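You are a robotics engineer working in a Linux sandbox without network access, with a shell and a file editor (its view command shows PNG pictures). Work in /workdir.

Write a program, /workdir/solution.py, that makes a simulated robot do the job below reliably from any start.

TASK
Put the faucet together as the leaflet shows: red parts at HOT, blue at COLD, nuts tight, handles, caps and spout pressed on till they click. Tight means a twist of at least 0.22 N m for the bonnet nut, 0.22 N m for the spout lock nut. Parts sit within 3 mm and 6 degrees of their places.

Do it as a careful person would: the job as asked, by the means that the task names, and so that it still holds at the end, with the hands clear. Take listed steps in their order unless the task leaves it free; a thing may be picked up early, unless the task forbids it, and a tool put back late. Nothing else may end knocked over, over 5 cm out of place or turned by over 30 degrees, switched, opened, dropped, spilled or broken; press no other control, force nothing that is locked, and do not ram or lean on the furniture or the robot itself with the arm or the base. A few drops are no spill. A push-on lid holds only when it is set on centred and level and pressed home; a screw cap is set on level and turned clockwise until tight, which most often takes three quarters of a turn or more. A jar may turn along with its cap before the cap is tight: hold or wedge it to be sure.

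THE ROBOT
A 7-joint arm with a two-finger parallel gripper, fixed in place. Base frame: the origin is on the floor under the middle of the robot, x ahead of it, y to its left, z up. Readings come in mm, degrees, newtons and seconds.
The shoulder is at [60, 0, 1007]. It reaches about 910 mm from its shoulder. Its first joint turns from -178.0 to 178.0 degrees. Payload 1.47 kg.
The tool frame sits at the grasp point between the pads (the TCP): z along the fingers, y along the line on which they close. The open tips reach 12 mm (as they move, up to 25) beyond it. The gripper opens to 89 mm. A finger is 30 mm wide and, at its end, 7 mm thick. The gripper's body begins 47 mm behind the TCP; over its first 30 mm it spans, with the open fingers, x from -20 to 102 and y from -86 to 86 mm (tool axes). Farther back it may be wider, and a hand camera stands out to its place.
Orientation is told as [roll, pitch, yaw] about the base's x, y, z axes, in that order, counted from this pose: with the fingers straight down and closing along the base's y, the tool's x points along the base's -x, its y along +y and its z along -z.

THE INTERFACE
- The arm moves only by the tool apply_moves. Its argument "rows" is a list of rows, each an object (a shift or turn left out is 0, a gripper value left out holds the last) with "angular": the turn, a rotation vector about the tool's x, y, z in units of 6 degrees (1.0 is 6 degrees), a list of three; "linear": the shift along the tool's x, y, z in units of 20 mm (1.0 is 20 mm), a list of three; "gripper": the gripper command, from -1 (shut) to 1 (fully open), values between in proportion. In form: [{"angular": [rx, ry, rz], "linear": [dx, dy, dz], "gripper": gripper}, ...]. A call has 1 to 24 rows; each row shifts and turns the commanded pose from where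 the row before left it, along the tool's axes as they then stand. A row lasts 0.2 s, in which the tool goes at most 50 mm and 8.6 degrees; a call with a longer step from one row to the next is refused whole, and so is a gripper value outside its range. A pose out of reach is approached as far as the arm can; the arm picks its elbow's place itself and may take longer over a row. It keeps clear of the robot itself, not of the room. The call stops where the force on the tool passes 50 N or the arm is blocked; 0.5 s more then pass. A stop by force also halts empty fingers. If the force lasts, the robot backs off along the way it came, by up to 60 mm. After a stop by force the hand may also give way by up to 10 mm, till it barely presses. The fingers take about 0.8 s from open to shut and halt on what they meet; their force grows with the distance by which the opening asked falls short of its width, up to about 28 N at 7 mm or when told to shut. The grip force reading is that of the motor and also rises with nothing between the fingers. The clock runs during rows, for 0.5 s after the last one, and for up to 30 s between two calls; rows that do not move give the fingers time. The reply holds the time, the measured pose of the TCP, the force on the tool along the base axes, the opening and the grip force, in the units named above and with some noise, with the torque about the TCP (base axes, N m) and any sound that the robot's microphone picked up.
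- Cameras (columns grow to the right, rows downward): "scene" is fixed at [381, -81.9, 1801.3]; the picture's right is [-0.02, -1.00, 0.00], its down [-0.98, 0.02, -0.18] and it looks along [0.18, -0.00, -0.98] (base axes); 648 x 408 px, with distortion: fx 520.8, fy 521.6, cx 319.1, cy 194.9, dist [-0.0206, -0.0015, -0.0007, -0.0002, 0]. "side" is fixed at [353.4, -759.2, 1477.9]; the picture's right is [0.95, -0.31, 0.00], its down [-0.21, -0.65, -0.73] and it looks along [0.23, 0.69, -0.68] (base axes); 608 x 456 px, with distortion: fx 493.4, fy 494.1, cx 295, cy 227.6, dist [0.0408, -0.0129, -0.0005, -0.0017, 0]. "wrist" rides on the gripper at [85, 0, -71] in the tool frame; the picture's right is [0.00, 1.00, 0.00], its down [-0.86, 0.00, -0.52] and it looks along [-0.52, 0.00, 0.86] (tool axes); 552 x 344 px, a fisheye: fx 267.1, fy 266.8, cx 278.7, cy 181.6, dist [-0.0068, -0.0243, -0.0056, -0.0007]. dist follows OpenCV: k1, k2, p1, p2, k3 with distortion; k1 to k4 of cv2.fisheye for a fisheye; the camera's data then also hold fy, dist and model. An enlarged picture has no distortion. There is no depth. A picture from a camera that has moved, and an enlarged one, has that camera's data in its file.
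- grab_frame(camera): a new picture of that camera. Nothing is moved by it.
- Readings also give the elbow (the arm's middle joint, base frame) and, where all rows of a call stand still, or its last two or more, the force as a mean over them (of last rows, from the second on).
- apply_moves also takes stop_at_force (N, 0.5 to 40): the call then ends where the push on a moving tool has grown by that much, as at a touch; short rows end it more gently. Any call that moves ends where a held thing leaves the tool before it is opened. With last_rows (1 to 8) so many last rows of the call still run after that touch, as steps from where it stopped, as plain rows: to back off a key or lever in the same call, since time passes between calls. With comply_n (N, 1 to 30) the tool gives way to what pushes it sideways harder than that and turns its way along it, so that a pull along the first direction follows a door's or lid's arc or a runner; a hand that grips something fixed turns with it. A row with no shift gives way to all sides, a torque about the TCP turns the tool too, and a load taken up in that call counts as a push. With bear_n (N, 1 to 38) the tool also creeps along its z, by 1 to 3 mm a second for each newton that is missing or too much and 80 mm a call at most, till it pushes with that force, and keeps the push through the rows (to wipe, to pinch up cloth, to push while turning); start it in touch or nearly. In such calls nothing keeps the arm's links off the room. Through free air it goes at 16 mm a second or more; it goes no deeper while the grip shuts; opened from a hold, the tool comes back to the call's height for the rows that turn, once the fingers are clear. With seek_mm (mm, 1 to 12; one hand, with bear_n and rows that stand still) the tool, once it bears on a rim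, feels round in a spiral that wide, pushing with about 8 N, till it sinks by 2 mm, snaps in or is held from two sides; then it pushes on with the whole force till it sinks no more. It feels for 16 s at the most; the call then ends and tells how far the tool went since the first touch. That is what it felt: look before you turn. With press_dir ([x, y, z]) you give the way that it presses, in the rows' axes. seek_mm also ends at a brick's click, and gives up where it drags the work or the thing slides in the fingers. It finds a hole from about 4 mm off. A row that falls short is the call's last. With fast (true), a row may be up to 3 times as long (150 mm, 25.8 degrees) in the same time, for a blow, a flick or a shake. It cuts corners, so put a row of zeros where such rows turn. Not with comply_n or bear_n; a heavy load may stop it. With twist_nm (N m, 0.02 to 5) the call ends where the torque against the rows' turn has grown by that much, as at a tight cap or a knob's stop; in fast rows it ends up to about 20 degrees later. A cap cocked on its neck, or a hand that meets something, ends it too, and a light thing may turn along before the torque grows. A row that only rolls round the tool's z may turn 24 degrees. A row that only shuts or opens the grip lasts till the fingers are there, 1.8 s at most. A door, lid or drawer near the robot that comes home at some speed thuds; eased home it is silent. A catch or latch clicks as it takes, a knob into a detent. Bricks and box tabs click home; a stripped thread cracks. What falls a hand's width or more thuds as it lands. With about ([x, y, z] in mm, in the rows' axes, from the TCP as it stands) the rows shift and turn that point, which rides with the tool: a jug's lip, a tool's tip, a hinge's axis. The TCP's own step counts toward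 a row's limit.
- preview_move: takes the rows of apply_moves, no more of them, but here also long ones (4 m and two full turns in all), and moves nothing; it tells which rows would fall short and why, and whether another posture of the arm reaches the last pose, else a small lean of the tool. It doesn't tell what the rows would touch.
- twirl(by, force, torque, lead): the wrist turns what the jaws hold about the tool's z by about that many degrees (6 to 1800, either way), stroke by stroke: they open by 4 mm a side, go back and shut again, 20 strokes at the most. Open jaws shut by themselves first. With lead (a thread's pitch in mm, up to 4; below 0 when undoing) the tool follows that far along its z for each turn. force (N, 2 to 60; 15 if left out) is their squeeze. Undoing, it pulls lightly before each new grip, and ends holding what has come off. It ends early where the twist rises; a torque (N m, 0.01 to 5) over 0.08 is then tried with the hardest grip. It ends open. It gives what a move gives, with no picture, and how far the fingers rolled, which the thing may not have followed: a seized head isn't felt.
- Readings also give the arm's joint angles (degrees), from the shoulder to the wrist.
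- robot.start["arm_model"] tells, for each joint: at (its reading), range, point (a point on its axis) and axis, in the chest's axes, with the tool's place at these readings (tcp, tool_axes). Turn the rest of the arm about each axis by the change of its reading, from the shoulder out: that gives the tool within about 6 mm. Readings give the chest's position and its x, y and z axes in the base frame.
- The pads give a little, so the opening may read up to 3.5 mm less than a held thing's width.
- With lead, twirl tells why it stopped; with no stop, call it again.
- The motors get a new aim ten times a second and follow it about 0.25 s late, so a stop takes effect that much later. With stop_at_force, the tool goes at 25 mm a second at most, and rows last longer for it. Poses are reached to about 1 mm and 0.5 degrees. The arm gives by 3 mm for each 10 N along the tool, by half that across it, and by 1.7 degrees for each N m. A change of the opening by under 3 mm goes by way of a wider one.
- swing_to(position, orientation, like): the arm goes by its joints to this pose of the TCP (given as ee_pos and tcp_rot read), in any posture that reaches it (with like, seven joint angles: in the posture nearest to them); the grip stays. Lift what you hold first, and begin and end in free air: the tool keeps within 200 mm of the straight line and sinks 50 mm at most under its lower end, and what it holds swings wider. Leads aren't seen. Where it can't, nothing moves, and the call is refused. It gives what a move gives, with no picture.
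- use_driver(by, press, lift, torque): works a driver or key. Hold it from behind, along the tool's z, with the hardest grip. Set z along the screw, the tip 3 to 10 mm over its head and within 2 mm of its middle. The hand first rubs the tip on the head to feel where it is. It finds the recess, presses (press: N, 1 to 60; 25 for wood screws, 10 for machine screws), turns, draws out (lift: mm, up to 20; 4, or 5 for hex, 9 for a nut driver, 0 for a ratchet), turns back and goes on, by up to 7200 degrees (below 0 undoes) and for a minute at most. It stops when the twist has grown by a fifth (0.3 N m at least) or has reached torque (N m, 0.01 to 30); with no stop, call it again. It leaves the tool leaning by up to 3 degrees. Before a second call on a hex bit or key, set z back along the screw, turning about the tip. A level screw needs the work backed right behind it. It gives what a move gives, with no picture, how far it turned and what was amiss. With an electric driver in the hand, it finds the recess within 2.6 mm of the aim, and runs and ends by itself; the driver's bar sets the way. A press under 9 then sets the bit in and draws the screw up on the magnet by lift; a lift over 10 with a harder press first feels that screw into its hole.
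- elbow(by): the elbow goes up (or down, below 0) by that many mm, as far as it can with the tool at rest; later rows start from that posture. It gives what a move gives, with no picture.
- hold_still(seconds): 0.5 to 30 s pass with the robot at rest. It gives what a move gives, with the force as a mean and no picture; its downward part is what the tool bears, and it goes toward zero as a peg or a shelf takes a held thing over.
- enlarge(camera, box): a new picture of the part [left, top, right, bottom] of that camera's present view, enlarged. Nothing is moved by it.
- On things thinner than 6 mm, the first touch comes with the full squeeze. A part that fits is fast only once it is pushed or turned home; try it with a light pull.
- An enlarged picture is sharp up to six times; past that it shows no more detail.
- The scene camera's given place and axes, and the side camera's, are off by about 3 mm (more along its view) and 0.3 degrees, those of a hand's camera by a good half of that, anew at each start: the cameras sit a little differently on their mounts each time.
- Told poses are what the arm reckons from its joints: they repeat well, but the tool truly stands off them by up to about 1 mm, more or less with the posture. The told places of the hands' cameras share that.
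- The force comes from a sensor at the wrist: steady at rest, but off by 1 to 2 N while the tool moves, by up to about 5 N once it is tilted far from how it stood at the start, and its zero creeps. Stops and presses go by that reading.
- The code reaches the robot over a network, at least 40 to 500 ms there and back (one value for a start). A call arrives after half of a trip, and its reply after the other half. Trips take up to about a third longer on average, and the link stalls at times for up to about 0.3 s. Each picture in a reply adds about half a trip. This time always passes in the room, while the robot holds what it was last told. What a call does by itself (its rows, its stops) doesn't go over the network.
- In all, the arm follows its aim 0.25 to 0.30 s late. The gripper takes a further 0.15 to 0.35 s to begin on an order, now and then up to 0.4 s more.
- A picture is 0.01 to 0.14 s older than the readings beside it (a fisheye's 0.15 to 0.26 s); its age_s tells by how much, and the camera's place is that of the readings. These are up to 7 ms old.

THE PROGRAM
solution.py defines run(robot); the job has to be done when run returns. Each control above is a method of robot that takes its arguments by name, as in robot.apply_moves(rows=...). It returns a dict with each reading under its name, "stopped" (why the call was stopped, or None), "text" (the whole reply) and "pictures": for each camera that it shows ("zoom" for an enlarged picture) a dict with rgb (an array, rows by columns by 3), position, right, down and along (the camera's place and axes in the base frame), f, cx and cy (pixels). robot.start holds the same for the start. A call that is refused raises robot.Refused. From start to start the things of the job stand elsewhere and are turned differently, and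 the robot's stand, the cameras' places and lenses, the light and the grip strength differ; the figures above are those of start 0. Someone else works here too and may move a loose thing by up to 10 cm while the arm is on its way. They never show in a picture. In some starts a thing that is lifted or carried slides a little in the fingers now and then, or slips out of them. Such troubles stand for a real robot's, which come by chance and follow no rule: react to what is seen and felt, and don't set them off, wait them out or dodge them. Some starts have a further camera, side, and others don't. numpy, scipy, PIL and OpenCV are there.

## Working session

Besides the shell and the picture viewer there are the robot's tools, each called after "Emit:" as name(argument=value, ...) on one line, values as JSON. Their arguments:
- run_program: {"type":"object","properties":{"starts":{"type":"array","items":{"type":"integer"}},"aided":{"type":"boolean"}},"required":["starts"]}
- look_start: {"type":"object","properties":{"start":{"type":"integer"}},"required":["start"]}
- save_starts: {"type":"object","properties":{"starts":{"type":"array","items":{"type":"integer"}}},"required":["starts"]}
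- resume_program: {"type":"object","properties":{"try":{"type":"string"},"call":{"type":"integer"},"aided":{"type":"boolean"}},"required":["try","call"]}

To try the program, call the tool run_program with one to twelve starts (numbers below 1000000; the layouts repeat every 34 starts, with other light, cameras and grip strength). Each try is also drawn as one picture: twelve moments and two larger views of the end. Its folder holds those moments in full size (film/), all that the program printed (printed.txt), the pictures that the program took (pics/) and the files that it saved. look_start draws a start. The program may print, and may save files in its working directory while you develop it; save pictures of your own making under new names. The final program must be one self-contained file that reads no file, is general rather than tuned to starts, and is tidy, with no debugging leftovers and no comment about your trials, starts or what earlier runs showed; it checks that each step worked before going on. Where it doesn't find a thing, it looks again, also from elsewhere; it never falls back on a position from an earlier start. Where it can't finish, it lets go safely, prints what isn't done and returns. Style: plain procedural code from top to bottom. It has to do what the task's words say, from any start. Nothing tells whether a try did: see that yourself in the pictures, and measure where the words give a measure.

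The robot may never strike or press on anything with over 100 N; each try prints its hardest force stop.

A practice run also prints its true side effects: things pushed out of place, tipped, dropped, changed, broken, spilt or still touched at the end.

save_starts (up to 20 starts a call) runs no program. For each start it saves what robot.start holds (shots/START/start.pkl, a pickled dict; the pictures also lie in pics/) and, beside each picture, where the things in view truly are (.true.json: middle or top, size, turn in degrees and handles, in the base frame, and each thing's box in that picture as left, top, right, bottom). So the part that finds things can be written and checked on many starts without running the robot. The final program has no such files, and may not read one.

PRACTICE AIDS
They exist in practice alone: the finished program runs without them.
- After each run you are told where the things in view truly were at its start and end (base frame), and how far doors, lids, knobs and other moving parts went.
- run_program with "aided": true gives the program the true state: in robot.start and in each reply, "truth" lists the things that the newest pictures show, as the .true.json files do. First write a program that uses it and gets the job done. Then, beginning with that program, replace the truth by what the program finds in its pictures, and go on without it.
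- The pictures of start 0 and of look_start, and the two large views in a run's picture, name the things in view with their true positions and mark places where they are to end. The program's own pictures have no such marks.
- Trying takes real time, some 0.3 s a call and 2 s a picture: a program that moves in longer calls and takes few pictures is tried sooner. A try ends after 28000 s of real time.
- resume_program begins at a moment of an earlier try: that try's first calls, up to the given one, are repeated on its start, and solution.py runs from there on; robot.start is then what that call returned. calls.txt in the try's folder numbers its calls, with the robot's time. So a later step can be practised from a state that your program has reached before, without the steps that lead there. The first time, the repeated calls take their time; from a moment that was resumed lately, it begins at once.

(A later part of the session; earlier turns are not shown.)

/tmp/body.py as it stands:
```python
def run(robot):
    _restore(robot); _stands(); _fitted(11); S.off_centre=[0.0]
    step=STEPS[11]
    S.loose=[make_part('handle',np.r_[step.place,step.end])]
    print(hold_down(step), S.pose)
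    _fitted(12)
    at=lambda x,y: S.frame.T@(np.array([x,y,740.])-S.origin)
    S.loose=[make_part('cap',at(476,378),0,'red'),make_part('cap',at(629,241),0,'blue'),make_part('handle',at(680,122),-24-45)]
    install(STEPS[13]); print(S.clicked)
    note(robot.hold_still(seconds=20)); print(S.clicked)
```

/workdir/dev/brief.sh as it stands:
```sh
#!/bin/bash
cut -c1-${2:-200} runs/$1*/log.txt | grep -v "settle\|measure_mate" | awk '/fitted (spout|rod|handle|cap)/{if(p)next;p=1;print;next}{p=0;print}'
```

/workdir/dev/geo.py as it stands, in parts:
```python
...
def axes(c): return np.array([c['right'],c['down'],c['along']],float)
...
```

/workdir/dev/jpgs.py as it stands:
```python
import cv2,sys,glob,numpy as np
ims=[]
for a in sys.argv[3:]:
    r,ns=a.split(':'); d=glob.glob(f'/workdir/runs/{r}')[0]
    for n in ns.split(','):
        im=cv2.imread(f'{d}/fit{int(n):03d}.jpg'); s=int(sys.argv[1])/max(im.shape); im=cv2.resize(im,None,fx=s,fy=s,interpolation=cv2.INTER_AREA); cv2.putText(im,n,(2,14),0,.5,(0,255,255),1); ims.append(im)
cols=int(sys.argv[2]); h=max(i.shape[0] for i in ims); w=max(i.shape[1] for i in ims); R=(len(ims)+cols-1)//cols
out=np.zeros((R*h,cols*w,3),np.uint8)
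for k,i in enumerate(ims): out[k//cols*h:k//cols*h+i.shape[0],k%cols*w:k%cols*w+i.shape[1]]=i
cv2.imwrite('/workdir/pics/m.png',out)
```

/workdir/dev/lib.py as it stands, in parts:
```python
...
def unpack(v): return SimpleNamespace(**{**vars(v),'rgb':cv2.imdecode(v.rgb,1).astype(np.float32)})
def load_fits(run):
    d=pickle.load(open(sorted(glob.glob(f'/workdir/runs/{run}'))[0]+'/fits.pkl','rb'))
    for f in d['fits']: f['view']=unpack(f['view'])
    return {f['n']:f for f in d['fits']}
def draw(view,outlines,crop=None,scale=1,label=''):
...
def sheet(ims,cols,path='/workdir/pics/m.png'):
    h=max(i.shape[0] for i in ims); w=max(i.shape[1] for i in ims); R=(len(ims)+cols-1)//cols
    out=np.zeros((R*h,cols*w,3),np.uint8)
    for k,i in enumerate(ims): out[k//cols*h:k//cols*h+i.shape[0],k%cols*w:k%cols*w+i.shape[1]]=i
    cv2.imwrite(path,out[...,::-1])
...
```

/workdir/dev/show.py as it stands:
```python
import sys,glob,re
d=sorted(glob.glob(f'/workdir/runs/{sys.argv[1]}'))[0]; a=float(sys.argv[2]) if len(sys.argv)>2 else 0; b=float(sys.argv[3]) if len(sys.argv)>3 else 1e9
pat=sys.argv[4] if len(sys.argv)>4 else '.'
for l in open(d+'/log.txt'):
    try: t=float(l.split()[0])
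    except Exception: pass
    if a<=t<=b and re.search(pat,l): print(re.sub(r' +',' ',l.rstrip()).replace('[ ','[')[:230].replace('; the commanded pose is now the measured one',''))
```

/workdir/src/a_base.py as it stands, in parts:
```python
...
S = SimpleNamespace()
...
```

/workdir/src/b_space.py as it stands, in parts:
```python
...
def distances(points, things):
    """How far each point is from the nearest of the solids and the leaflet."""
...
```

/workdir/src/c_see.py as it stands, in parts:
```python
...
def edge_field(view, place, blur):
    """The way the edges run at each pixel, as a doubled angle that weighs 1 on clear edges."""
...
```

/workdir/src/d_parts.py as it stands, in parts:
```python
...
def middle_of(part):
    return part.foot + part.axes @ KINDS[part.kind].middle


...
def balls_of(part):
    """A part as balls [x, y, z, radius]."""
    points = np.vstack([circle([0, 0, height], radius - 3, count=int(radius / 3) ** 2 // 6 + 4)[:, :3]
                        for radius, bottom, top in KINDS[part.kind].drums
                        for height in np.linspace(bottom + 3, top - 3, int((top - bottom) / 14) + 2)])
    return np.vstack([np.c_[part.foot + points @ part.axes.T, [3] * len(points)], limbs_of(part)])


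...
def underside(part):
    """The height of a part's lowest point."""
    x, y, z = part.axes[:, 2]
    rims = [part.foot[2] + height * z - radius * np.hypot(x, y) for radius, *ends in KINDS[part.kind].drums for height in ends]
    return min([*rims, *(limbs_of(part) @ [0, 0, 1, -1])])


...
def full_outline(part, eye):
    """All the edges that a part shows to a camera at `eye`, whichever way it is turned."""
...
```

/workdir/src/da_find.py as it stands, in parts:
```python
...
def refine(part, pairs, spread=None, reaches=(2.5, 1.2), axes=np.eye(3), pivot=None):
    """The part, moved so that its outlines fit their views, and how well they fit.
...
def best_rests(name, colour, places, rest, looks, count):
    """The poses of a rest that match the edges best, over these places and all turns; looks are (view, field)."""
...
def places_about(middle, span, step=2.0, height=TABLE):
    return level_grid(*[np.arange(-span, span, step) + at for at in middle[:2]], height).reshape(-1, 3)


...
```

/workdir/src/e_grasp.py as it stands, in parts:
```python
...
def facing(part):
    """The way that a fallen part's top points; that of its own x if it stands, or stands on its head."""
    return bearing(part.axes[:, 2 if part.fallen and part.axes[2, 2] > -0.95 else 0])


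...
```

```bash
cd /workdir; dev/brief.sh 057_start107 190 | grep -n -A22 "STEP spout" | head -36; ls runs/057_start107 runs/057_start107/film
```

```text
146:  1061  == STEP spout on the middle post real 755 calls 274
147-  1061   pick spout [  54.6 -249.9  748. ] pose [  33.8 -251.1  868.9   -0.2   30. ] side 0 slack 14
148-  1065     fit 82 look_closely spout at [  54.8 -250.2  748. ] d [ 0.2 -0.3  0. ] rot [0. 0. 0.] share 0.88 n 78
149-  1073   picked open 20.7 grip 23.9 held [-41.6  -1.3 114.9] j [5.7, 61.5, 16.9, 50.7, 2.2, 43.8, -35.3]
150-  1084    ease left -0.6 push [-1.  0. -3.]
151-  1092     ~ ['stopped in row 22: the held thing left the tool; the commanded pose is now the measured one'] F [ 0.3  0.8 -1. ] open 0.0 pose [-93.6 -55.6 872.2   0.1  29.5]
152-  1092  !! install Trouble the arm was stopped on its way | pose [-93.6 -55.6 872.2   0.1  29.5] open 0.0
153-  1103     fit 83 seen_on_mate spout at [ -0.1  -0.1 827.6] d [-0.1 -0.1 -0.4] rot [0. 0. 0.] share 0.53 n 106
154-  1110     fit 84 seen_on_mate spout at [  0.3   0.5 827.9] d [ 0.3  0.5 -0.1] rot [0.  0.  0.1] share 0.34 n 102
155-  1114     fit 85 seen_on_mate spout at [ -0.1  -0.1 835.2] d [-0.1 -0.1  1.2] rot [0.  0.  0.2] share 0.61 n 104
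156-  1161   finds [('spout', [-82, -118, 754], 92, 0.96), ('spout', [-74, -142, 754], 92, 0.96), ('spout', [-73, -125, 754], 92, 0.95), ('spout', [17, -91, 812], 92, 0.94), ('spout', [23, 78, 8
157-  1182   identify 86  spout mid [ -82.1 -118.1  754. ] tilt 92 facing 0 under 740.0 score 0.96 -> None 31s
158-  1224   identify 87  spout mid [ -73.8 -142.1  754. ] tilt 92 facing 0 under 740.0 score 0.96 -> None 34s
159-  1264   identify 88  spout mid [ -73. -125.  754.] tilt 92 facing 0 under 740.0 score 0.95 -> None 29s
160-  1291   identify 89  spout mid [ 16.5 -91.1 812. ] tilt 92 facing 0 under 798.0 score 0.94 -> None 25s
161-  1323   identify 90  spout mid [ 23.3  78.  812. ] tilt 92 facing 0 under 798.0 score 0.91 -> None 25s
162-  1349   identify 91  spout mid [ 47.1 113.  812. ] tilt 92 facing 0 under 798.0 score 0.87 -> None 24s
163-  1378   identify 92  spout mid [-58.4 119.8 754. ] tilt 92 facing 0 under 740.0 score 0.64 -> None 26s
164-  1407   identify 93  spout mid [   9.8 -249.9  809.6] tilt 0 facing 0 under 748.0 score 0.60 -> None 24s
165-  1407  survey [] missing [('spout', None)]
166:  1407  == STEP spout on the middle post real 1043 calls 334
167-  1407  !! install Trouble the spout was not found | pose [   8.8 -113.6  926.4  -89.    47.8] open 88.7
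168-  1433     fit 94 seen_on_mate spout at [ -0.4   0.5 830. ] d [-0.4  0.5 -0. ] rot [0.  0.  0.8] share 0.50 n 108
169-  1440     fit 95 seen_on_mate spout at [  0.3   0.2 833.6] d [ 0.3  0.2 -0.4] rot [ 0.  0. -0.] share 0.40 n 102
170-  1444     fit 96 seen_on_mate spout at [ -0.3  -0.  834.2] d [-0.3 -0.   0.2] rot [0.  0.  0.3] share 0.61 n 104
171-  1491   finds [('spout', [-82, -118, 754], 92, 0.96), ('spout', [-74, -142, 754], 92, 0.96), ('spout', [-73, -125, 754], 92, 0.95), ('spout', [18, -91, 812], 92, 0.93), ('spout', [28, 78, 8
172-  1512   identify 97  spout mid [ -82.2 -118.   754. ] tilt 92 facing 0 under 740.0 score 0.96 -> None 24s
173-  1548   identify 98  spout mid [ -73.7 -142.4  754. ] tilt 92 facing 0 under 740.0 score 0.96 -> None 30s
174-  1583   identify 99  spout mid [ -73.2 -124.7  754. ] tilt 92 facing 0 under 740.0 score 0.95 -> None 27s
175-  1610   identify 100  spout mid [ 18.2 -91.1 812. ] tilt 92 facing 0 under 798.0 score 0.93 -> None 24s
176-  1641   identify 101  spout mid [ 27.7  78.1 812. ] tilt 92 facing 0 under 798.0 score 0.90 -> None 25s
177-  1667   identify 102  spout mid [ 47.3 112.8 812. ] tilt 92 facing 0 under 798.0 score 0.87 -> None 23s
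178-  1695   identify 103  spout mid [-59.1 123.9 754. ] tilt 92 facing 0 under 740.0 score 0.61 -> None 25s
179-  1723   identify 104  spout mid [   9.8 -249.9  809.6] tilt 0 facing 0 under 748.0 score 0.60 -> None 24s
180-  1723  survey [] missing [('spout', None)]
181:  1723  == STEP spout on the middle post real 1293 calls 381
runs/057_start107:
calls.txt
film
film.png
fit001.jpg
fit002.jpg
fit003.jpg
fit004.jpg
fit005.jpg
fit006.jpg
fit007.jpg
fit008.jpg
fit009.jpg
fit010.jpg
fit011.jpg
fit012.jpg
fit013.jpg
fit014.jpg
fit015.jpg
fit016.jpg
fit017.jpg
fit018.jpg
fit019.jpg
fit020.jpg
fit021.jpg
fit022.jpg
fit023.jpg
fit024.jpg
fit025.jpg
fit026.jpg
fit027.jpg
fit028.jpg
fit029.jpg
fit030.jpg
fit031.jpg
fit032.jpg
fit033.jpg
fit034.jpg
fit035.jpg
fit036.jpg
fit037.jpg
fit038.jpg
fit039.jpg
fit040.jpg
fit041.jpg
fit042.jpg
fit043.jpg
fit044.jpg
fit045.jpg
fit046.jpg
fit047.jpg
fit048.jpg
fit049.jpg
fit050.jpg
fit051.jpg
fit052.jpg
fit053.jpg
fit054.jpg
fit055.jpg
fit056.jpg
fit057.jpg
fit058.jpg
fit059.jpg
fit060.jpg
fit061.jpg
fit062.jpg
fit063.jpg
fit064.jpg
fit065.jpg
fit066.jpg
fit067.jpg
fit068.jpg
fit069.jpg
fit070.jpg
fit071.jpg
fit072.jpg
fit073.jpg
fit074.jpg
fit075.jpg
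fit076.jpg
fit077.jpg
fit078.jpg
fit079.jpg
fit080.jpg
fit081.jpg
fit082.jpg
fit083.jpg
fit084.jpg
fit085.jpg
fit086.jpg
fit087.jpg
fit088.jpg
fit089.jpg
fit090.jpg
fit091.jpg
fit092.jpg
fit093.jpg
fit094.jpg
fit095.jpg
fit096.jpg
fit097.jpg
fit098.jpg
fit099.jpg
fit100.jpg
fit101.jpg
fit102.jpg
fit103.jpg
fit104.jpg
fit105.jpg
fit106.jpg
fit107.jpg
fit108.jpg
fit109.jpg
fit110.jpg
fit111.jpg
fit112.jpg
fit113.jpg
fit114.jpg
fit115.jpg
fit116.jpg
fit117.jpg
fit118.jpg
fit119.jpg
fit120.jpg
fit121.jpg
fit122.jpg
fit123.jpg
fit124.jpg
fit125.jpg
fit126.jpg
fit127.jpg
fit128.jpg
fit129.jpg
fit130.jpg
fit131.jpg
fit132.jpg
fit133.jpg
fit134.jpg
fit135.jpg
fit136.jpg
fit137.jpg
fits.pkl
log.txt
pics
printed.txt
solution.py

runs/057_start107/film:
00_0s.png
01_53s.png
02_103s.png
03_172s.png
04_271s.png
05_643s.png
06_936s.png
07_1218s.png
08_1526s.png
09_1884s.png
10_2333s.png
11_2744s.png
```

```bash
cd /workdir; python3 dev/jpgs.py 480 3 057_start107:119,120,122 2>&1 | tail -1; ls pics/m.png
```

```text
pics/m.png
```

View /workdir/pics/m.png

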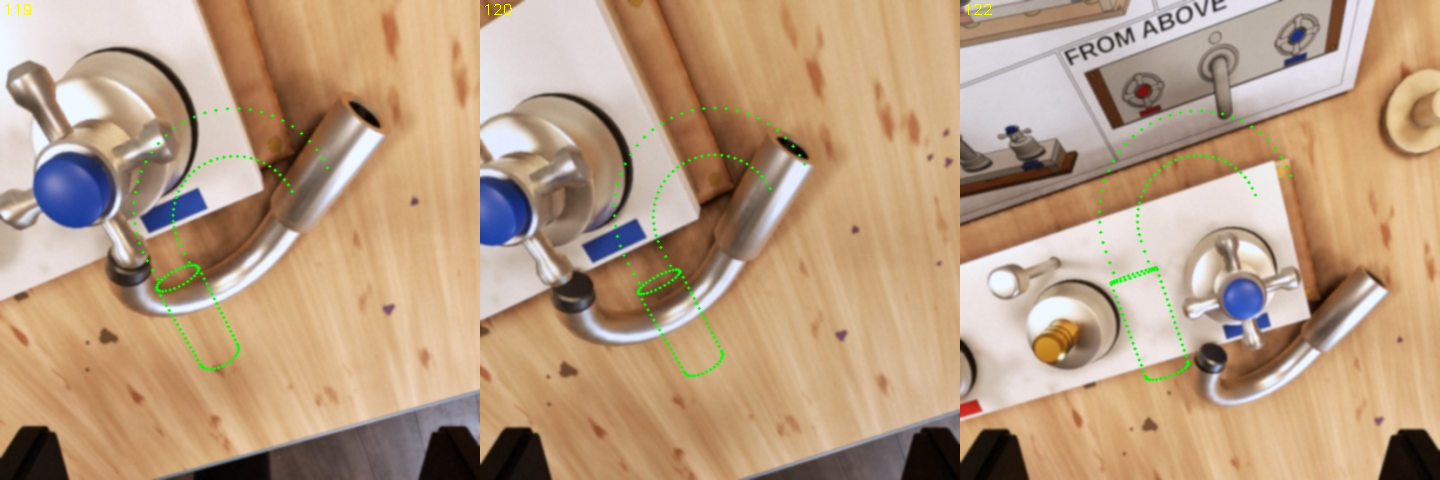

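```bash
cd /workdir; dev/brief.sh 057_start103 200 | grep -A48 "STEP rod" | head -64
```

```text
  1111  == STEP rod in its hole real 798 calls 308
  1111   pick rod [ 60.5 249.7 744. ] pose [ 56.9 248.6 875.3   0.   12. ] side 0 slack 14
  1115     fit 93 look_closely rod at [ 60.3 249.7 744. ] d [-0.3  0.1  0. ] rot [0. 0. 0.] share 0.95 n 58
  1124   picked open 14.7 grip 27.9 held [-24.6  -1.  129.6] j [46.3, 50.9, 8.2, 60.5, -8.9, 57.1, 9.7]
  1134     ~ ['stopped in row 1: the held thing left the tool; the commanded pose is now the measured one'] F [ 0.6 -1.6 -0.6] open 0.0 pose [-63.1  51.5 897.4 -13.2  11.9]
  1134  !! install Trouble the arm was stopped on its way | pose [-63.1  51.5 897.4 -13.2  11.9] open 0.0
  1144     fit 94 seen_on_mate rod at [ 40.5   1.2 787.4] d [-1.5 -0.8 -0.6] rot [-0.2  0.5  0. ] share 0.18 n 50
  1149     fit 95 seen_on_mate rod at [ 42.5  -1.3 786.1] d [ 0.5 -0.3  0.1] rot [-0.2 -0.   0. ] share 0.18 n 44
  1152     fit 96 seen_on_mate rod at [ 41.3   0.9 785.6] d [-0.7  0.9 -0.4] rot [0.1 0.3 0. ] share 0.25 n 48
  1169   finds [] missing [('rod', None)] real 833
  1169   finds [('rod', [-73, 277, 746], 88, 0.83), ('rod', [-66, 310, 746], 88, 0.61), ('rod', [61, 250, 805], 0, 0.6), ('rod', [-76, 216, 746], 88, 0.43), ('rod', [-31, -86, 804], 88, 0.3), ('rod', 
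  1186   identify 97  rod mid [-73.  276.7 745.6] tilt 88 facing 0 under 740.0 score 0.83 ->  rod mid [-71.5 265.3 745.9] tilt 87 facing 84 under 740.0 score 0.63 15s
  1186  survey [('spout', [54, -250, 748], 0.6), ('rod', [-78, 205, 743], 0.63)] missing []
  1186  == STEP rod in its hole real 848 calls 330
  1186   pick rod [-78.4 204.8 743. ] pose [-63.7 324.7 772.2  83.5 -39. ] side 11 slack 8  rod mid [-71.5 265.3 745.9] tilt 87 facing 84 under 740.0 score 0.63 depth 4 hold (15, 116, 0) next None
  1198     fit 98 look_closely rod at [-81.2 204.8 743. ] d [-0.8  0.   0. ] rot [ 0. -0. -1.] share 0.72 n 98
  1210   picked open 14.5 grip 27.5 held [-75.2  -1.   98.9] j [66.7, 65.3, 8.3, 52.0, -39.3, 89.0, -46.0]
  1221     fit 99 fitted rod at [ 39.7  16.6 811.9] d [ 0.9 -1.4  0.6] rot [0.4 0.3 0.7] share 0.57 n 35
  1231    lower 4 gap 37.9 F [ 1.4 -1.1 -0.4] xy [39.  -2.1] 
  1235    lower 11 gap 37.8 F [ 1.  -1.1  0.8] xy [43.2 -0.3] 
  1237    lower 3 gap 37.7 F [ 1.4 -1.3 -0.1] xy [45.3 -1.4] 
  1244    ease left -43.2 push [ 0.9  0.2 13.4]
  1247    lower 3 gap 31.4 F [ 1.1 -1.1  0.2] xy [50.9 -1.7] 
  1265     ~ ['the tool went since the first touch: [4.2, 1.2, -4.1]'] F [ 2.1 -1.   7.1] open 14.5 pose [ 24.6  -3.4 906.3  -5.1  51.8]
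  1268    lower 3 gap 27.4 F [ 1.1 -2.1  0.8] xy [55.6 -3.6] 
  1273    lower 16 gap 26.2 F [ 1.3 -1.6  0.9] xy [62.9 -4. ] 
  1274    lower 3 gap 26.4 F [ 1.4 -1.6  0.1] xy [64.2 -4.3] 
  1279     fit 104 fitted rod at [ 41.4  14.8 812.4] d [1.7 0.9 1.1] rot [-0.3  0.7 -0.3] share 0.53 n 32
  1289    lower 4 gap 38.1 F [ 1.3 -1.1 -0.2] xy [39.   0.2] 
  1292     fit 109 fitted rod at [ 34.4  16.8 811.7] d [-3.1 -0.5 -3.8] rot [ 0.3 -2.6  0. ] share 0.80 n 86
  1302    lower 4 gap 38.0 F [ 1.6 -1.4  0.2] xy [37.9  0. ] 
  1306    lower 11 gap 37.6 F [ 1.5 -1.2  1.3] xy [39.4  0.7] 
  1307    lower 3 gap 37.6 F [ 1.6 -1.4  0.8] xy [37.6  0.6] 
  1314    ease left -43.5 push [ 0.4 -0.1 14.3]
  1316    lower 3 gap 37.5 F [ 1.  -1.1  0.6] xy [44.6 -1.4] 
  1329     ~ ['the tool went since the first touch: [1.5, 0.7, -11.8]', 'stopped in row 4: the held thing left the tool; the commanded pose is now the measured one'] F [ 1.2 -1.3 -0.5] open 0.0 pose [
  1337  !! lower Trouble the rod is not in the fingers | pose [ 15.4  -2.2 869.3  -4.9  59.5] open 0.0
  1348  swing from [19.3, 8.8, 6.4, 91.0, -0.9, 80.0, 0.5]
  1349  swung True [25.4, 9.0, -0.1, 89.1, -0.2, 81.9, -4.9]
  1352     fit 114 seen_on_mate rod at [ 40.8   1.5 787.9] d [-0.2 -0.5 -0.1] rot [-0.1  0.   0. ] share 0.17 n 48
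  1357     fit 115 seen_on_mate rod at [ 42.6  -1.6 788.1] d [0.6 0.4 0.1] rot [-0.2 -0.   0. ] share 0.17 n 46
  1361     fit 116 seen_on_mate rod at [ 40.2  -0.7 785.4] d [-0.8  0.3 -0.6] rot [0.  0.3 0. ] share 0.23 n 44
  1377   finds [] missing [('rod', None)] real 966
  1377   finds [('rod', [61, 250, 805], 0, 0.6), ('rod', [-30, -85, 804], 88, 0.33), ('rod', [67, 67, 746], 88, 0.23), ('rod', [-89, 52, 746], 88, 0.17)] missing [('rod', None)] real 966
  1392   identify 117  rod mid [ 60.5 249.7 805. ] tilt 0 facing 0 under 744.0 score 0.60 -> None 11s
  1420   finds [] missing [('rod', None)] real 994
  1420   finds [('rod', [43, 119, 804], 88, 0.9), ('rod', [81, 9, 746], 88, 0.9), ('rod', [53, 69, 804], 88, 0.85), ('rod', [-31, 119, 804], 88, 0.84), ('rod', [-207, 85, 746], 88, 0.75), ('rod', [80,
  1435   identify 118  rod mid [ 43.4 119.2 803.6] tilt 88 facing 0 under 798.0 score 0.90 -> None 11s
  1449   identify 119  rod mid [ 80.6   9.1 745.6] tilt 88 facing 0 under 740.0 score 0.90 -> None 10s
  1464   identify 120  rod mid [ 53.1  69.5 803.6] tilt 88 facing 0 under 798.0 score 0.85 ->  rod mid [ 62.1  55.9 805.2] tilt 90 facing 90 under 798.0 score 0.51 11s
  1464  survey [('spout', [54, -250, 748], 0.6), ('rod', [62, -5, 805], 0.51)] missing []
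  1464  == STEP rod in its hole real 1027 calls 418
  1464   pick rod [ 62.2  -5.1 804.7] pose [ 66.1 113.3 831.1  45.   20. ] side -13 slack 8  rod mid [ 62.1  55.9 805.2] tilt 90 facing 90 under 798.0 score 0.51 depth 3 hold (15, 116, 0) next 20
  1474     fit 121 look_closely rod at [ 63.7  -6.4 804.7] d [-0.5 -0.3  0. ] rot [ 0.  -0.  -0.1] share 0.48 n 63
  1480  !! take Trouble the rod is not in the fingers | pose [ 67.8 111.8 832.   44.8  19.9] open 0.0
  1490     fit 122 seen_on_mate rod at [ 40.4   2.6 784.2] d [ 0.4 -0.4  0.2] rot [ 0.1 -0.1  0. ] share 0.23 n 44
  1494     fit 123 seen_on_mate rod at [ 42.2  -1.3 786.1] d [ 0.2 -0.3  0.1] rot [-0.1 -0.1  0. ] share 0.16 n 44
  1498     fit 124 seen_on_mate rod at [ 41.1  -1.3 784.2] d [ 0.1 -0.3  0.2] rot [ 0. -0.  0.] share 0.22 n 46
  1514   finds [] missing [('rod', None)] real 1055
  1514   finds [('rod', [61, 250, 805], 0, 0.6), ('rod', [-102, 76, 746], 88, 0.34), ('rod', [-30, -84, 804], 88, 0.34), ('rod', [-89, 52, 746], 88, 0.17)] missing [('rod', None)] real 1056
  1526  swing from [-23.8, 8.3, 67.0, 97.2, -8.0, 80.0, 5.9]
  1528  swung True [24.7, 9.0, 0.5, 89.1, 0.1, 81.9, -5.0]
  1536   identify 125  rod mid [ 60.5 249.7 805. ] tilt 0 facing 0 under 744.0 score 0.60 -> None 14s
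  1565   finds [] missing [('rod', None)] real 1088
```

```bash
cd /workdir; python3 dev/show.py 057_start103 1198 1335 '.' | cut -c1-190 | head -70; python3 dev/jpgs.py 520 3 057_start103:98,99,103,104,108,109 2>&1 | tail -1
```

```text
 1198 fit 98 look_closely rod at [-81.2 204.8 743. ] d [-0.8 0. 0. ] rot [0. -0. -1.] share 0.72 n 98
 1210 picked open 14.5 grip 27.5 held [-75.2 -1. 98.9] j [66.7, 65.3, 8.3, 52.0, -39.3, 89.0, -46.0]
 1221 fit 99 fitted rod at [39.7 16.6 811.9] d [0.9 -1.4 0.6] rot [0.4 0.3 0.7] share 0.57 n 35
 1221 fit 100 fitted rod at [40.1 16.7 804.9] d [0.3 -0.2 0.6] rot [0.1 0.2 -0.3] share 0.86 n 29
 1221 fit 101 fitted rod at [40.1 16.7 805. ] d [-1.1 -0.2 -0.7] rot [0.1 -0.7 -0.2] share 0.83 n 29
 1221 fit 102 fitted rod at [40.1 16.7 804.9] d [0.3 -1.6 0.6] rot [0.6 0.2 0.2] share 0.84 n 31
 1221 fit 103 fitted rod at [40.1 16.8 804.9] d [0.3 1.2 0.6] rot [-0.4 0.2 -0.7] share 0.83 n 29
 1229 settle miss [-0.2 -1. 0.8 -0.3 -0.2] pose [13.3 -0.6 928.4 -4.7 48. ]
 1231 lower 4 gap 37.9 F [1.4 -1.1 -0.4] xy [39. -2.1]
 1235 lower 11 gap 37.8 F [1. -1.1 0.8] xy [43.2 -0.3]
 1237 lower 3 gap 37.7 F [1.4 -1.3 -0.1] xy [45.3 -1.4]
 1244 ease left -43.2 push [0.9 0.2 13.4]
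 1247 lower 3 gap 31.4 F [1.1 -1.1 0.2] xy [50.9 -1.7]
 1265 ~ ['the tool went since the first touch: [4.2, 1.2, -4.1]'] F [2.1 -1. 7.1] open 14.5 pose [24.6 -3.4 906.3 -5.1 51.8]
 1268 lower 3 gap 27.4 F [1.1 -2.1 0.8] xy [55.6 -3.6]
 1273 lower 16 gap 26.2 F [1.3 -1.6 0.9] xy [62.9 -4. ]
 1274 lower 3 gap 26.4 F [1.4 -1.6 0.1] xy [64.2 -4.3]
 1279 fit 104 fitted rod at [41.4 14.8 812.4] d [1.7 0.9 1.1] rot [-0.3 0.7 -0.3] share 0.53 n 32
 1279 fit 105 fitted rod at [22.4 17.9 823.2] d [-1.6 -0.7 -2.3] rot [-0.3 -1.7 0.8] share 0.76 n 91
 1279 fit 106 fitted rod at [24.8 17.5 823.1] d [-1.3 -0.5 -1.9] rot [-0.1 -1.3 0.5] share 0.70 n 86
 1279 fit 107 fitted rod at [27.6 16.8 811.4] d [0.1 0. -0.1] rot [0.2 -0. -0.2] share 0.61 n 76
 1279 fit 108 fitted rod at [27.2 17.2 822.7] d [-2.6 -0.3 -2.7] rot [0. -1.9 0.3] share 0.76 n 80
 1287 settle miss [0.4 -0.6 0.4 0.3 -0.1] pose [11.8 -0.7 915.2 -4.7 54.8]
 1289 lower 4 gap 38.1 F [1.3 -1.1 -0.2] xy [39. 0.2]
 1292 fit 109 fitted rod at [34.4 16.8 811.7] d [-3.1 -0.5 -3.8] rot [0.3 -2.6 0. ] share 0.80 n 86
 1292 fit 110 fitted rod at [33. 17. 811.5] d [-0.6 -0.5 -0.5] rot [0.3 -0.4 -0. ] share 0.85 n 91
 1292 fit 111 fitted rod at [32.8 17. 811.5] d [0.6 -0.4 0.9] rot [0.6 0.6 -0.3] share 0.86 n 91
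 1292 fit 112 fitted rod at [32.9 16.9 811.7] d [0.8 0.8 0.9] rot [0.2 0.7 -0.7] share 0.88 n 92
 1292 fit 113 fitted rod at [32.8 16.9 811.6] d [-0.5 0.8 -0.6] rot [0.3 -0.4 -0.8] share 0.88 n 92
 1300 settle miss [-0. 0.5 -0.5 -0.1 0.4] pose [10. -1. 914.5 -4.7 57.4]
 1302 lower 4 gap 38.0 F [1.6 -1.4 0.2] xy [37.9 0. ]
 1306 lower 11 gap 37.6 F [1.5 -1.2 1.3] xy [39.4 0.7]
 1307 lower 3 gap 37.6 F [1.6 -1.4 0.8] xy [37.6 0.6]
 1314 ease left -43.5 push [0.4 -0.1 14.3]
 1316 lower 3 gap 37.5 F [1. -1.1 0.6] xy [44.6 -1.4]
 1329 ~ ['the tool went since the first touch: [1.5, 0.7, -11.8]', 'stopped in row 4: the held thing left the tool'] F [1.2 -1.3 -0.5] open 0.0 pose [15.5 -2.3 891.2 -5. 59.8]
```

View /workdir/pics/m.png

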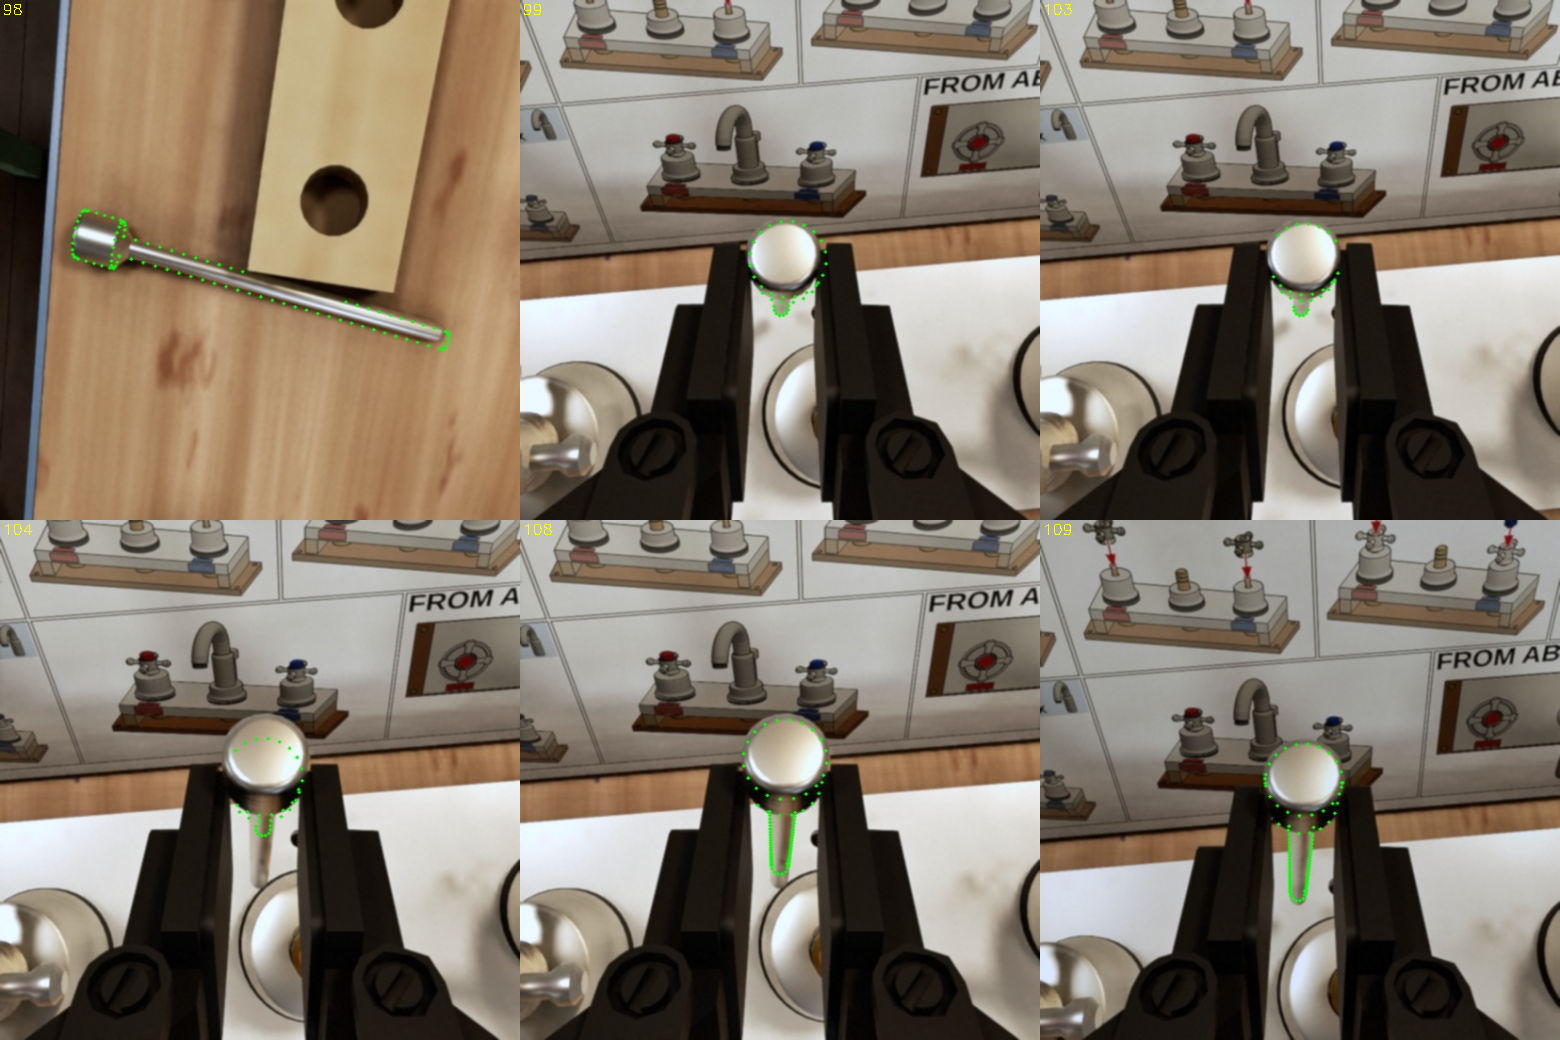

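```bash
cd /workdir; python3 - <<'E'
from PIL import Image
im=Image.open('runs/057_start107/film/11_2744s.png'); print(im.size)
im=Image.open('runs/057_start107/film.png'); print(im.size)
w,h=im.size
im.crop((0,int(h*0.55),w,h)).save('pics/m.png')
E
cat dev/t_ident.py; cat dev/lib.py | head -80; cat dev/mkresume.py; cat /tmp/mkbody.py
```

```text
(640, 400)
(1280, 1000)
exec(open('/workdir/dev/lib.py').read())
import time
S.loose,S.fitted,S.stands=[],[],[]
def desc(p): return p and f"{p.colour or ''} {p.kind} mid {middle_of(p)} tilt {np.degrees(np.arccos(np.clip(p.axes[2,2],-1,1))):.0f} facing {facing(p):.0f} under {underside(p):.1f} score {p.score:.2f}"
ims=[]
for arg in sys.argv[1:]:
    run,ns=arg.split(':'); F=load_fits(run)
    for n in ([int(x) for x in ns.split(',')] if ns else [n for n in F if F[n]['who']=='identify' and F[n]['seen']]):
        f=F[n]; vs=[unpack(v) for v in f['views']]; it=iter(vs)
        look_at=lambda *a,**k:None; zoom=lambda *a:next(it); around=lambda *a:None; solids=lambda *a,**k:f['screens']
        t=time.time(); p=identify(f['part'],f['wanted'])
        print(run,n,'was',desc(f['seen']),'| now',desc(p),'%.0fs'%(time.time()-t),flush=True)
        ims.append(draw(vs[1],[full_outline(p,vs[1].eye)] if p else [],scale=330/vs[1].rgb.shape[1],label=f'{run} {n}'))
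sheet(ims,4)
import sys,glob,pickle
sys.path.insert(0,'/workdir/dev')
exec(''.join(open(f).read()+'\n' for f in sorted(glob.glob('/workdir/src/*.py'))))
np.set_printoptions(suppress=True, linewidth=200, precision=2)
def unpack(v): return SimpleNamespace(**{**vars(v),'rgb':cv2.imdecode(v.rgb,1).astype(np.float32)})
def load_fits(run):
    d=pickle.load(open(sorted(glob.glob(f'/workdir/runs/{run}'))[0]+'/fits.pkl','rb'))
    for f in d['fits']: f['view']=unpack(f['view'])
    return {f['n']:f for f in d['fits']}
def draw(view,outlines,crop=None,scale=1,label=''):
    im=np.clip(view.rgb,0,255).astype(np.uint8); o=np.zeros(2)
    if crop is not None:
        crop=[int(max(c,0)) for c in crop]; im=im[crop[1]:crop[3],crop[0]:crop[2]]; o=np.array(crop[:2])
    im=cv2.resize(im,None,fx=scale,fy=scale,interpolation=cv2.INTER_CUBIC if scale>1 else cv2.INTER_AREA)
    for ol,c in zip(outlines,[(0,255,0),(255,0,255),(0,255,255),(255,255,0)]*20):
        for u in (project(view,ol[:,:3])-o+.5)*scale-.5:
            if np.abs(u).max()<4000: cv2.circle(im,(int(round(u[0]*8)),int(round(u[1]*8))),9,c,-1,cv2.LINE_AA,3)
    cv2.putText(im,label,(2,12),0,0.42,(0,255,0),1,cv2.LINE_AA)
    return im
def sheet(ims,cols,path='/workdir/pics/m.png'):
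    h=max(i.shape[0] for i in ims); w=max(i.shape[1] for i in ims); R=(len(ims)+cols-1)//cols
    out=np.zeros((R*h,cols*w,3),np.uint8)
    for k,i in enumerate(ims): out[k//cols*h:k//cols*h+i.shape[0],k%cols*w:k%cols*w+i.shape[1]]=i
    cv2.imwrite(path,out[...,::-1])
import json,re,os
def run_views(run,first=3,count=5):
    d=sorted(glob.glob(f'/workdir/runs/{run}'))[0]; f=pickle.load(open(d+'/fits.pkl','rb'))
    S.origin,S.frame,S.mount,S.balance,S.axes=f['origin'],f['frame'],np.zeros(6),np.ones(3),np.eye(3)
    S.loose,S.fitted,S.stands,S.rack_holes=[],[],[],np.zeros((0,3))
    def load(p):
        j=json.load(open(p[:-4]+'.json')); j['rgb']=cv2.imread(p)[...,::-1]; j['position']=np.array(j['position']); return view_of(j,True)
    ps=sorted(glob.glob(d+'/pics/*zoom.png')); v=load(ps[0])
    white=np.median(sample(v.rgb,project(v,deck_top())),axis=0); S.balance=white.mean()/white
    return [load(p) for p in ps[first:first+count]]
"""python3 dev/mkresume.py RUN body.py -> dev/resumed.py"""
import sys,pickle,re,numpy as np
d=pickle.load(open(f'/workdir/runs/{sys.argv[1]}/fits.pkl','rb'))
log=open(f'/workdir/runs/{sys.argv[1]}/log.txt').read()
mount=re.search(r'mount (\[.*\])',log).group(1)
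s=f'''
def _restore(robot):
    begin(robot)
    S.origin, S.frame, S.mount = np.array({d['origin'].tolist()}), np.array({d['frame'].tolist()}), np.array({mount})
    note(S.reply)
def _stands(rod=(60,250), spout=(55,-250)):
    x, y = rod
    S.stands = [block(x - 130, x + 19, y - 22.5, y + 22.5, 763), block(x - 17, x + 18, y - 17, y + 17, 791), column(spout, 24, 748), column(spout, 9, 771)]
    S.rack_holes = np.array([[x-50, y, 744], [x-105, y, 744.]])
def _fitted(n):
    S.fitted = [make_part(s.kind, np.r_[s.place, s.tight or s.seat], colour=s.colour) for s in STEPS[:n]]
def _F(): return S.frame.T @ S.reply['ft_force'], (S.frame.T @ S.reply['ft_torque']).round(2).tolist()
'''+open(sys.argv[2]).read()
open('/workdir/dev/resumed.py','w').write(s)
import sys
x,y,turn=map(float,sys.argv[1:4])
open('/tmp/body.py','w').write(f'''def run(robot):
    _restore(robot); _stands(); _fitted(16); S.off_centre=[-1.0]
    S.homes={{'rod':np.array([60,250,744.]),'spout':np.array([55,-250,748.])}}
    p=resting('spout',None,np.array([{x},{y},740.]),92,90,{turn})
    S.loose=[identify(p,[('spout',None)])]
    step=STEPS[16]
    print(persist(step.title, lambda: install(step), lambda: (back_off(), take_stock(step)), 3))
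    leave()
    _pickle.dump(dict(fits=_L.fits, origin=S.origin, frame=S.frame), open('fits.pkl', 'wb'))
''')
```

View /workdir/pics/m.png

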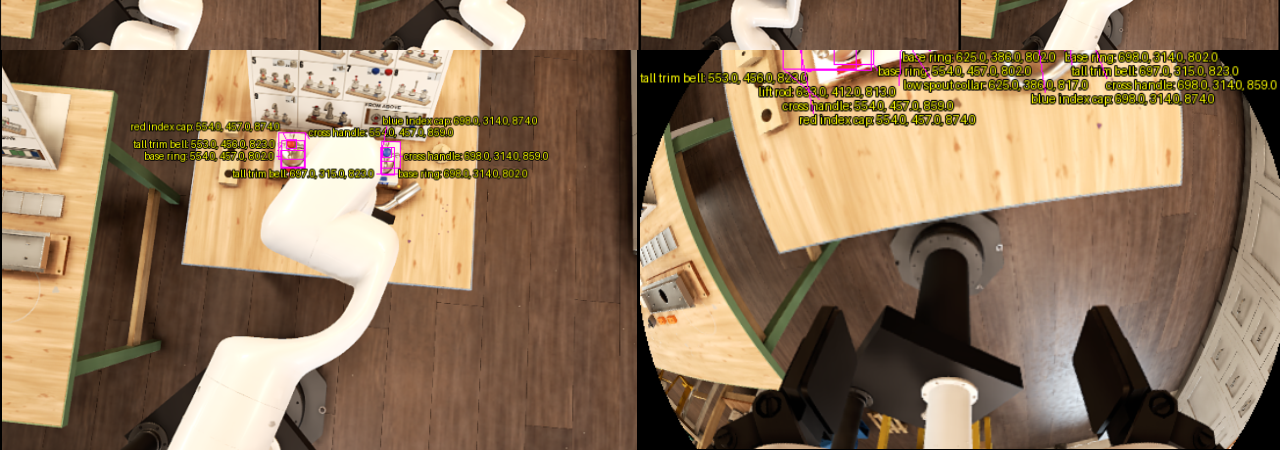

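```bash
cd /workdir; cat > dev/t_any.py <<'E'
exec(open('/workdir/dev/lib.py').read())
import time
S.loose,S.fitted,S.stands=[],[],[]
def desc(p): return p and f"{p.kind} mid {middle_of(p)} tilt {np.degrees(np.arccos(np.clip(p.axes[2,2],-1,1))):.0f} facing {facing(p):.0f} x {p.axes[:,0]} under {underside(p):.1f} score {p.score:.2f}"
run,n=sys.argv[1].split(':'); f=load_fits(run)[int(n)]; vs=[unpack(v) for v in f['views']]
middle=middle_of(f['part']); looks=[(v,edge_field(v,middle,2.5)) for v in vs]
places=places_about(middle,44,4.0,740)
t=time.time(); opts=[]
for tilt in range(60,170,15):
    for roll in range(-90,91,20):
        opts+=best_rests('spout',None,places,(tilt,roll),looks,1); opts[-1].rest=(tilt,roll)
opts.sort(key=lambda p:-p.score); print(time.time()-t)
for p in opts[:6]:
    print(p.rest,desc(p))
    for spread, reaches in (((6,6,6, 10, 10, 10), (7,4, 2.5)), ((3, 3, 3, 6, 6, 6), (2.5, 1.2))):
        p, share = refine(p, [(v,full_outline(p,v.eye)) for v in vs], spread, reaches, pivot=middle_of(p))
    print('   ->',desc(p),share)
    if 'best' not in globals() or share>best[0]: best=(share,p)
p=best[1]; print(p.foot,p.axes, 'gap', distances(balls_of(p)[:,:3],f['screens']).min())
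sheet([draw(v,[full_outline(p,v.eye)],scale=440/v.rgb.shape[1]) for v in vs],3)
E
python3 dev/t_any.py 057_start107:119
```

```text
117.88487458229065
(105, 50) spout mid [ -50.12 -122.08  784.93] tilt 105 facing 129 x [-0.49 -0.61 -0.62] under 740.0 score 0.44
   -> spout mid [ -51.57 -120.41  784.65] tilt 106 facing 128 x [-0.46 -0.6  -0.65] under 738.2 score 0.44 0.7913223140495868
(105, 30) spout mid [ -62.12 -126.08  793.82] tilt 105 facing 129 x [-0.25 -0.49 -0.84] under 740.0 score 0.44
   -> spout mid [ -62.46 -125.64  793.29] tilt 106 facing 129 x [-0.22 -0.48 -0.85] under 738.5 score 0.44 0.6834061135371179
(105, 70) spout mid [ -42.12 -118.08  773.57] tilt 105 facing 129 x [-0.67 -0.66 -0.33] under 740.0 score 0.37
   -> spout mid [ -43.39 -117.95  772.52] tilt 106 facing 129 x [-0.65 -0.66 -0.38] under 736.8 score 0.37 0.6853002070393375
(105, 10) spout mid [ -74.12 -134.08  798.86] tilt 105 facing 129 x [ 0.03 -0.31 -0.95] under 740.0 score 0.37
   -> spout mid [ -72.98 -132.75  798.17] tilt 105 facing 128 x [ 0.01 -0.32 -0.95] under 739.3 score 0.37 0.6383442265795207
(90, 50) spout mid [ -46.12 -122.08  782.78] tilt 90 facing 134 x [-0.55 -0.54 -0.64] under 740.0 score 0.37
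   -> spout mid [ -48.08 -122.8   780.93] tilt 92 facing 132 x [-0.52 -0.5  -0.7 ] under 735.7 score 0.37 0.5691964285714286
(90, 30) spout mid [ -54.12 -134.08  792.78] tilt 90 facing 124 x [-0.41 -0.28 -0.87] under 740.0 score 0.36
   -> spout mid [ -56.98 -130.83  788.52] tilt 95 facing 125 x [-0.37 -0.36 -0.86] under 736.3 score 0.36 0.5635103926096998
[ -35.47 -193.77  772.12] [[-0.46 -0.65 -0.6 ]
 [-0.6  -0.26  0.75]
 [-0.65  0.71 -0.27]] gap 7.3886666
```

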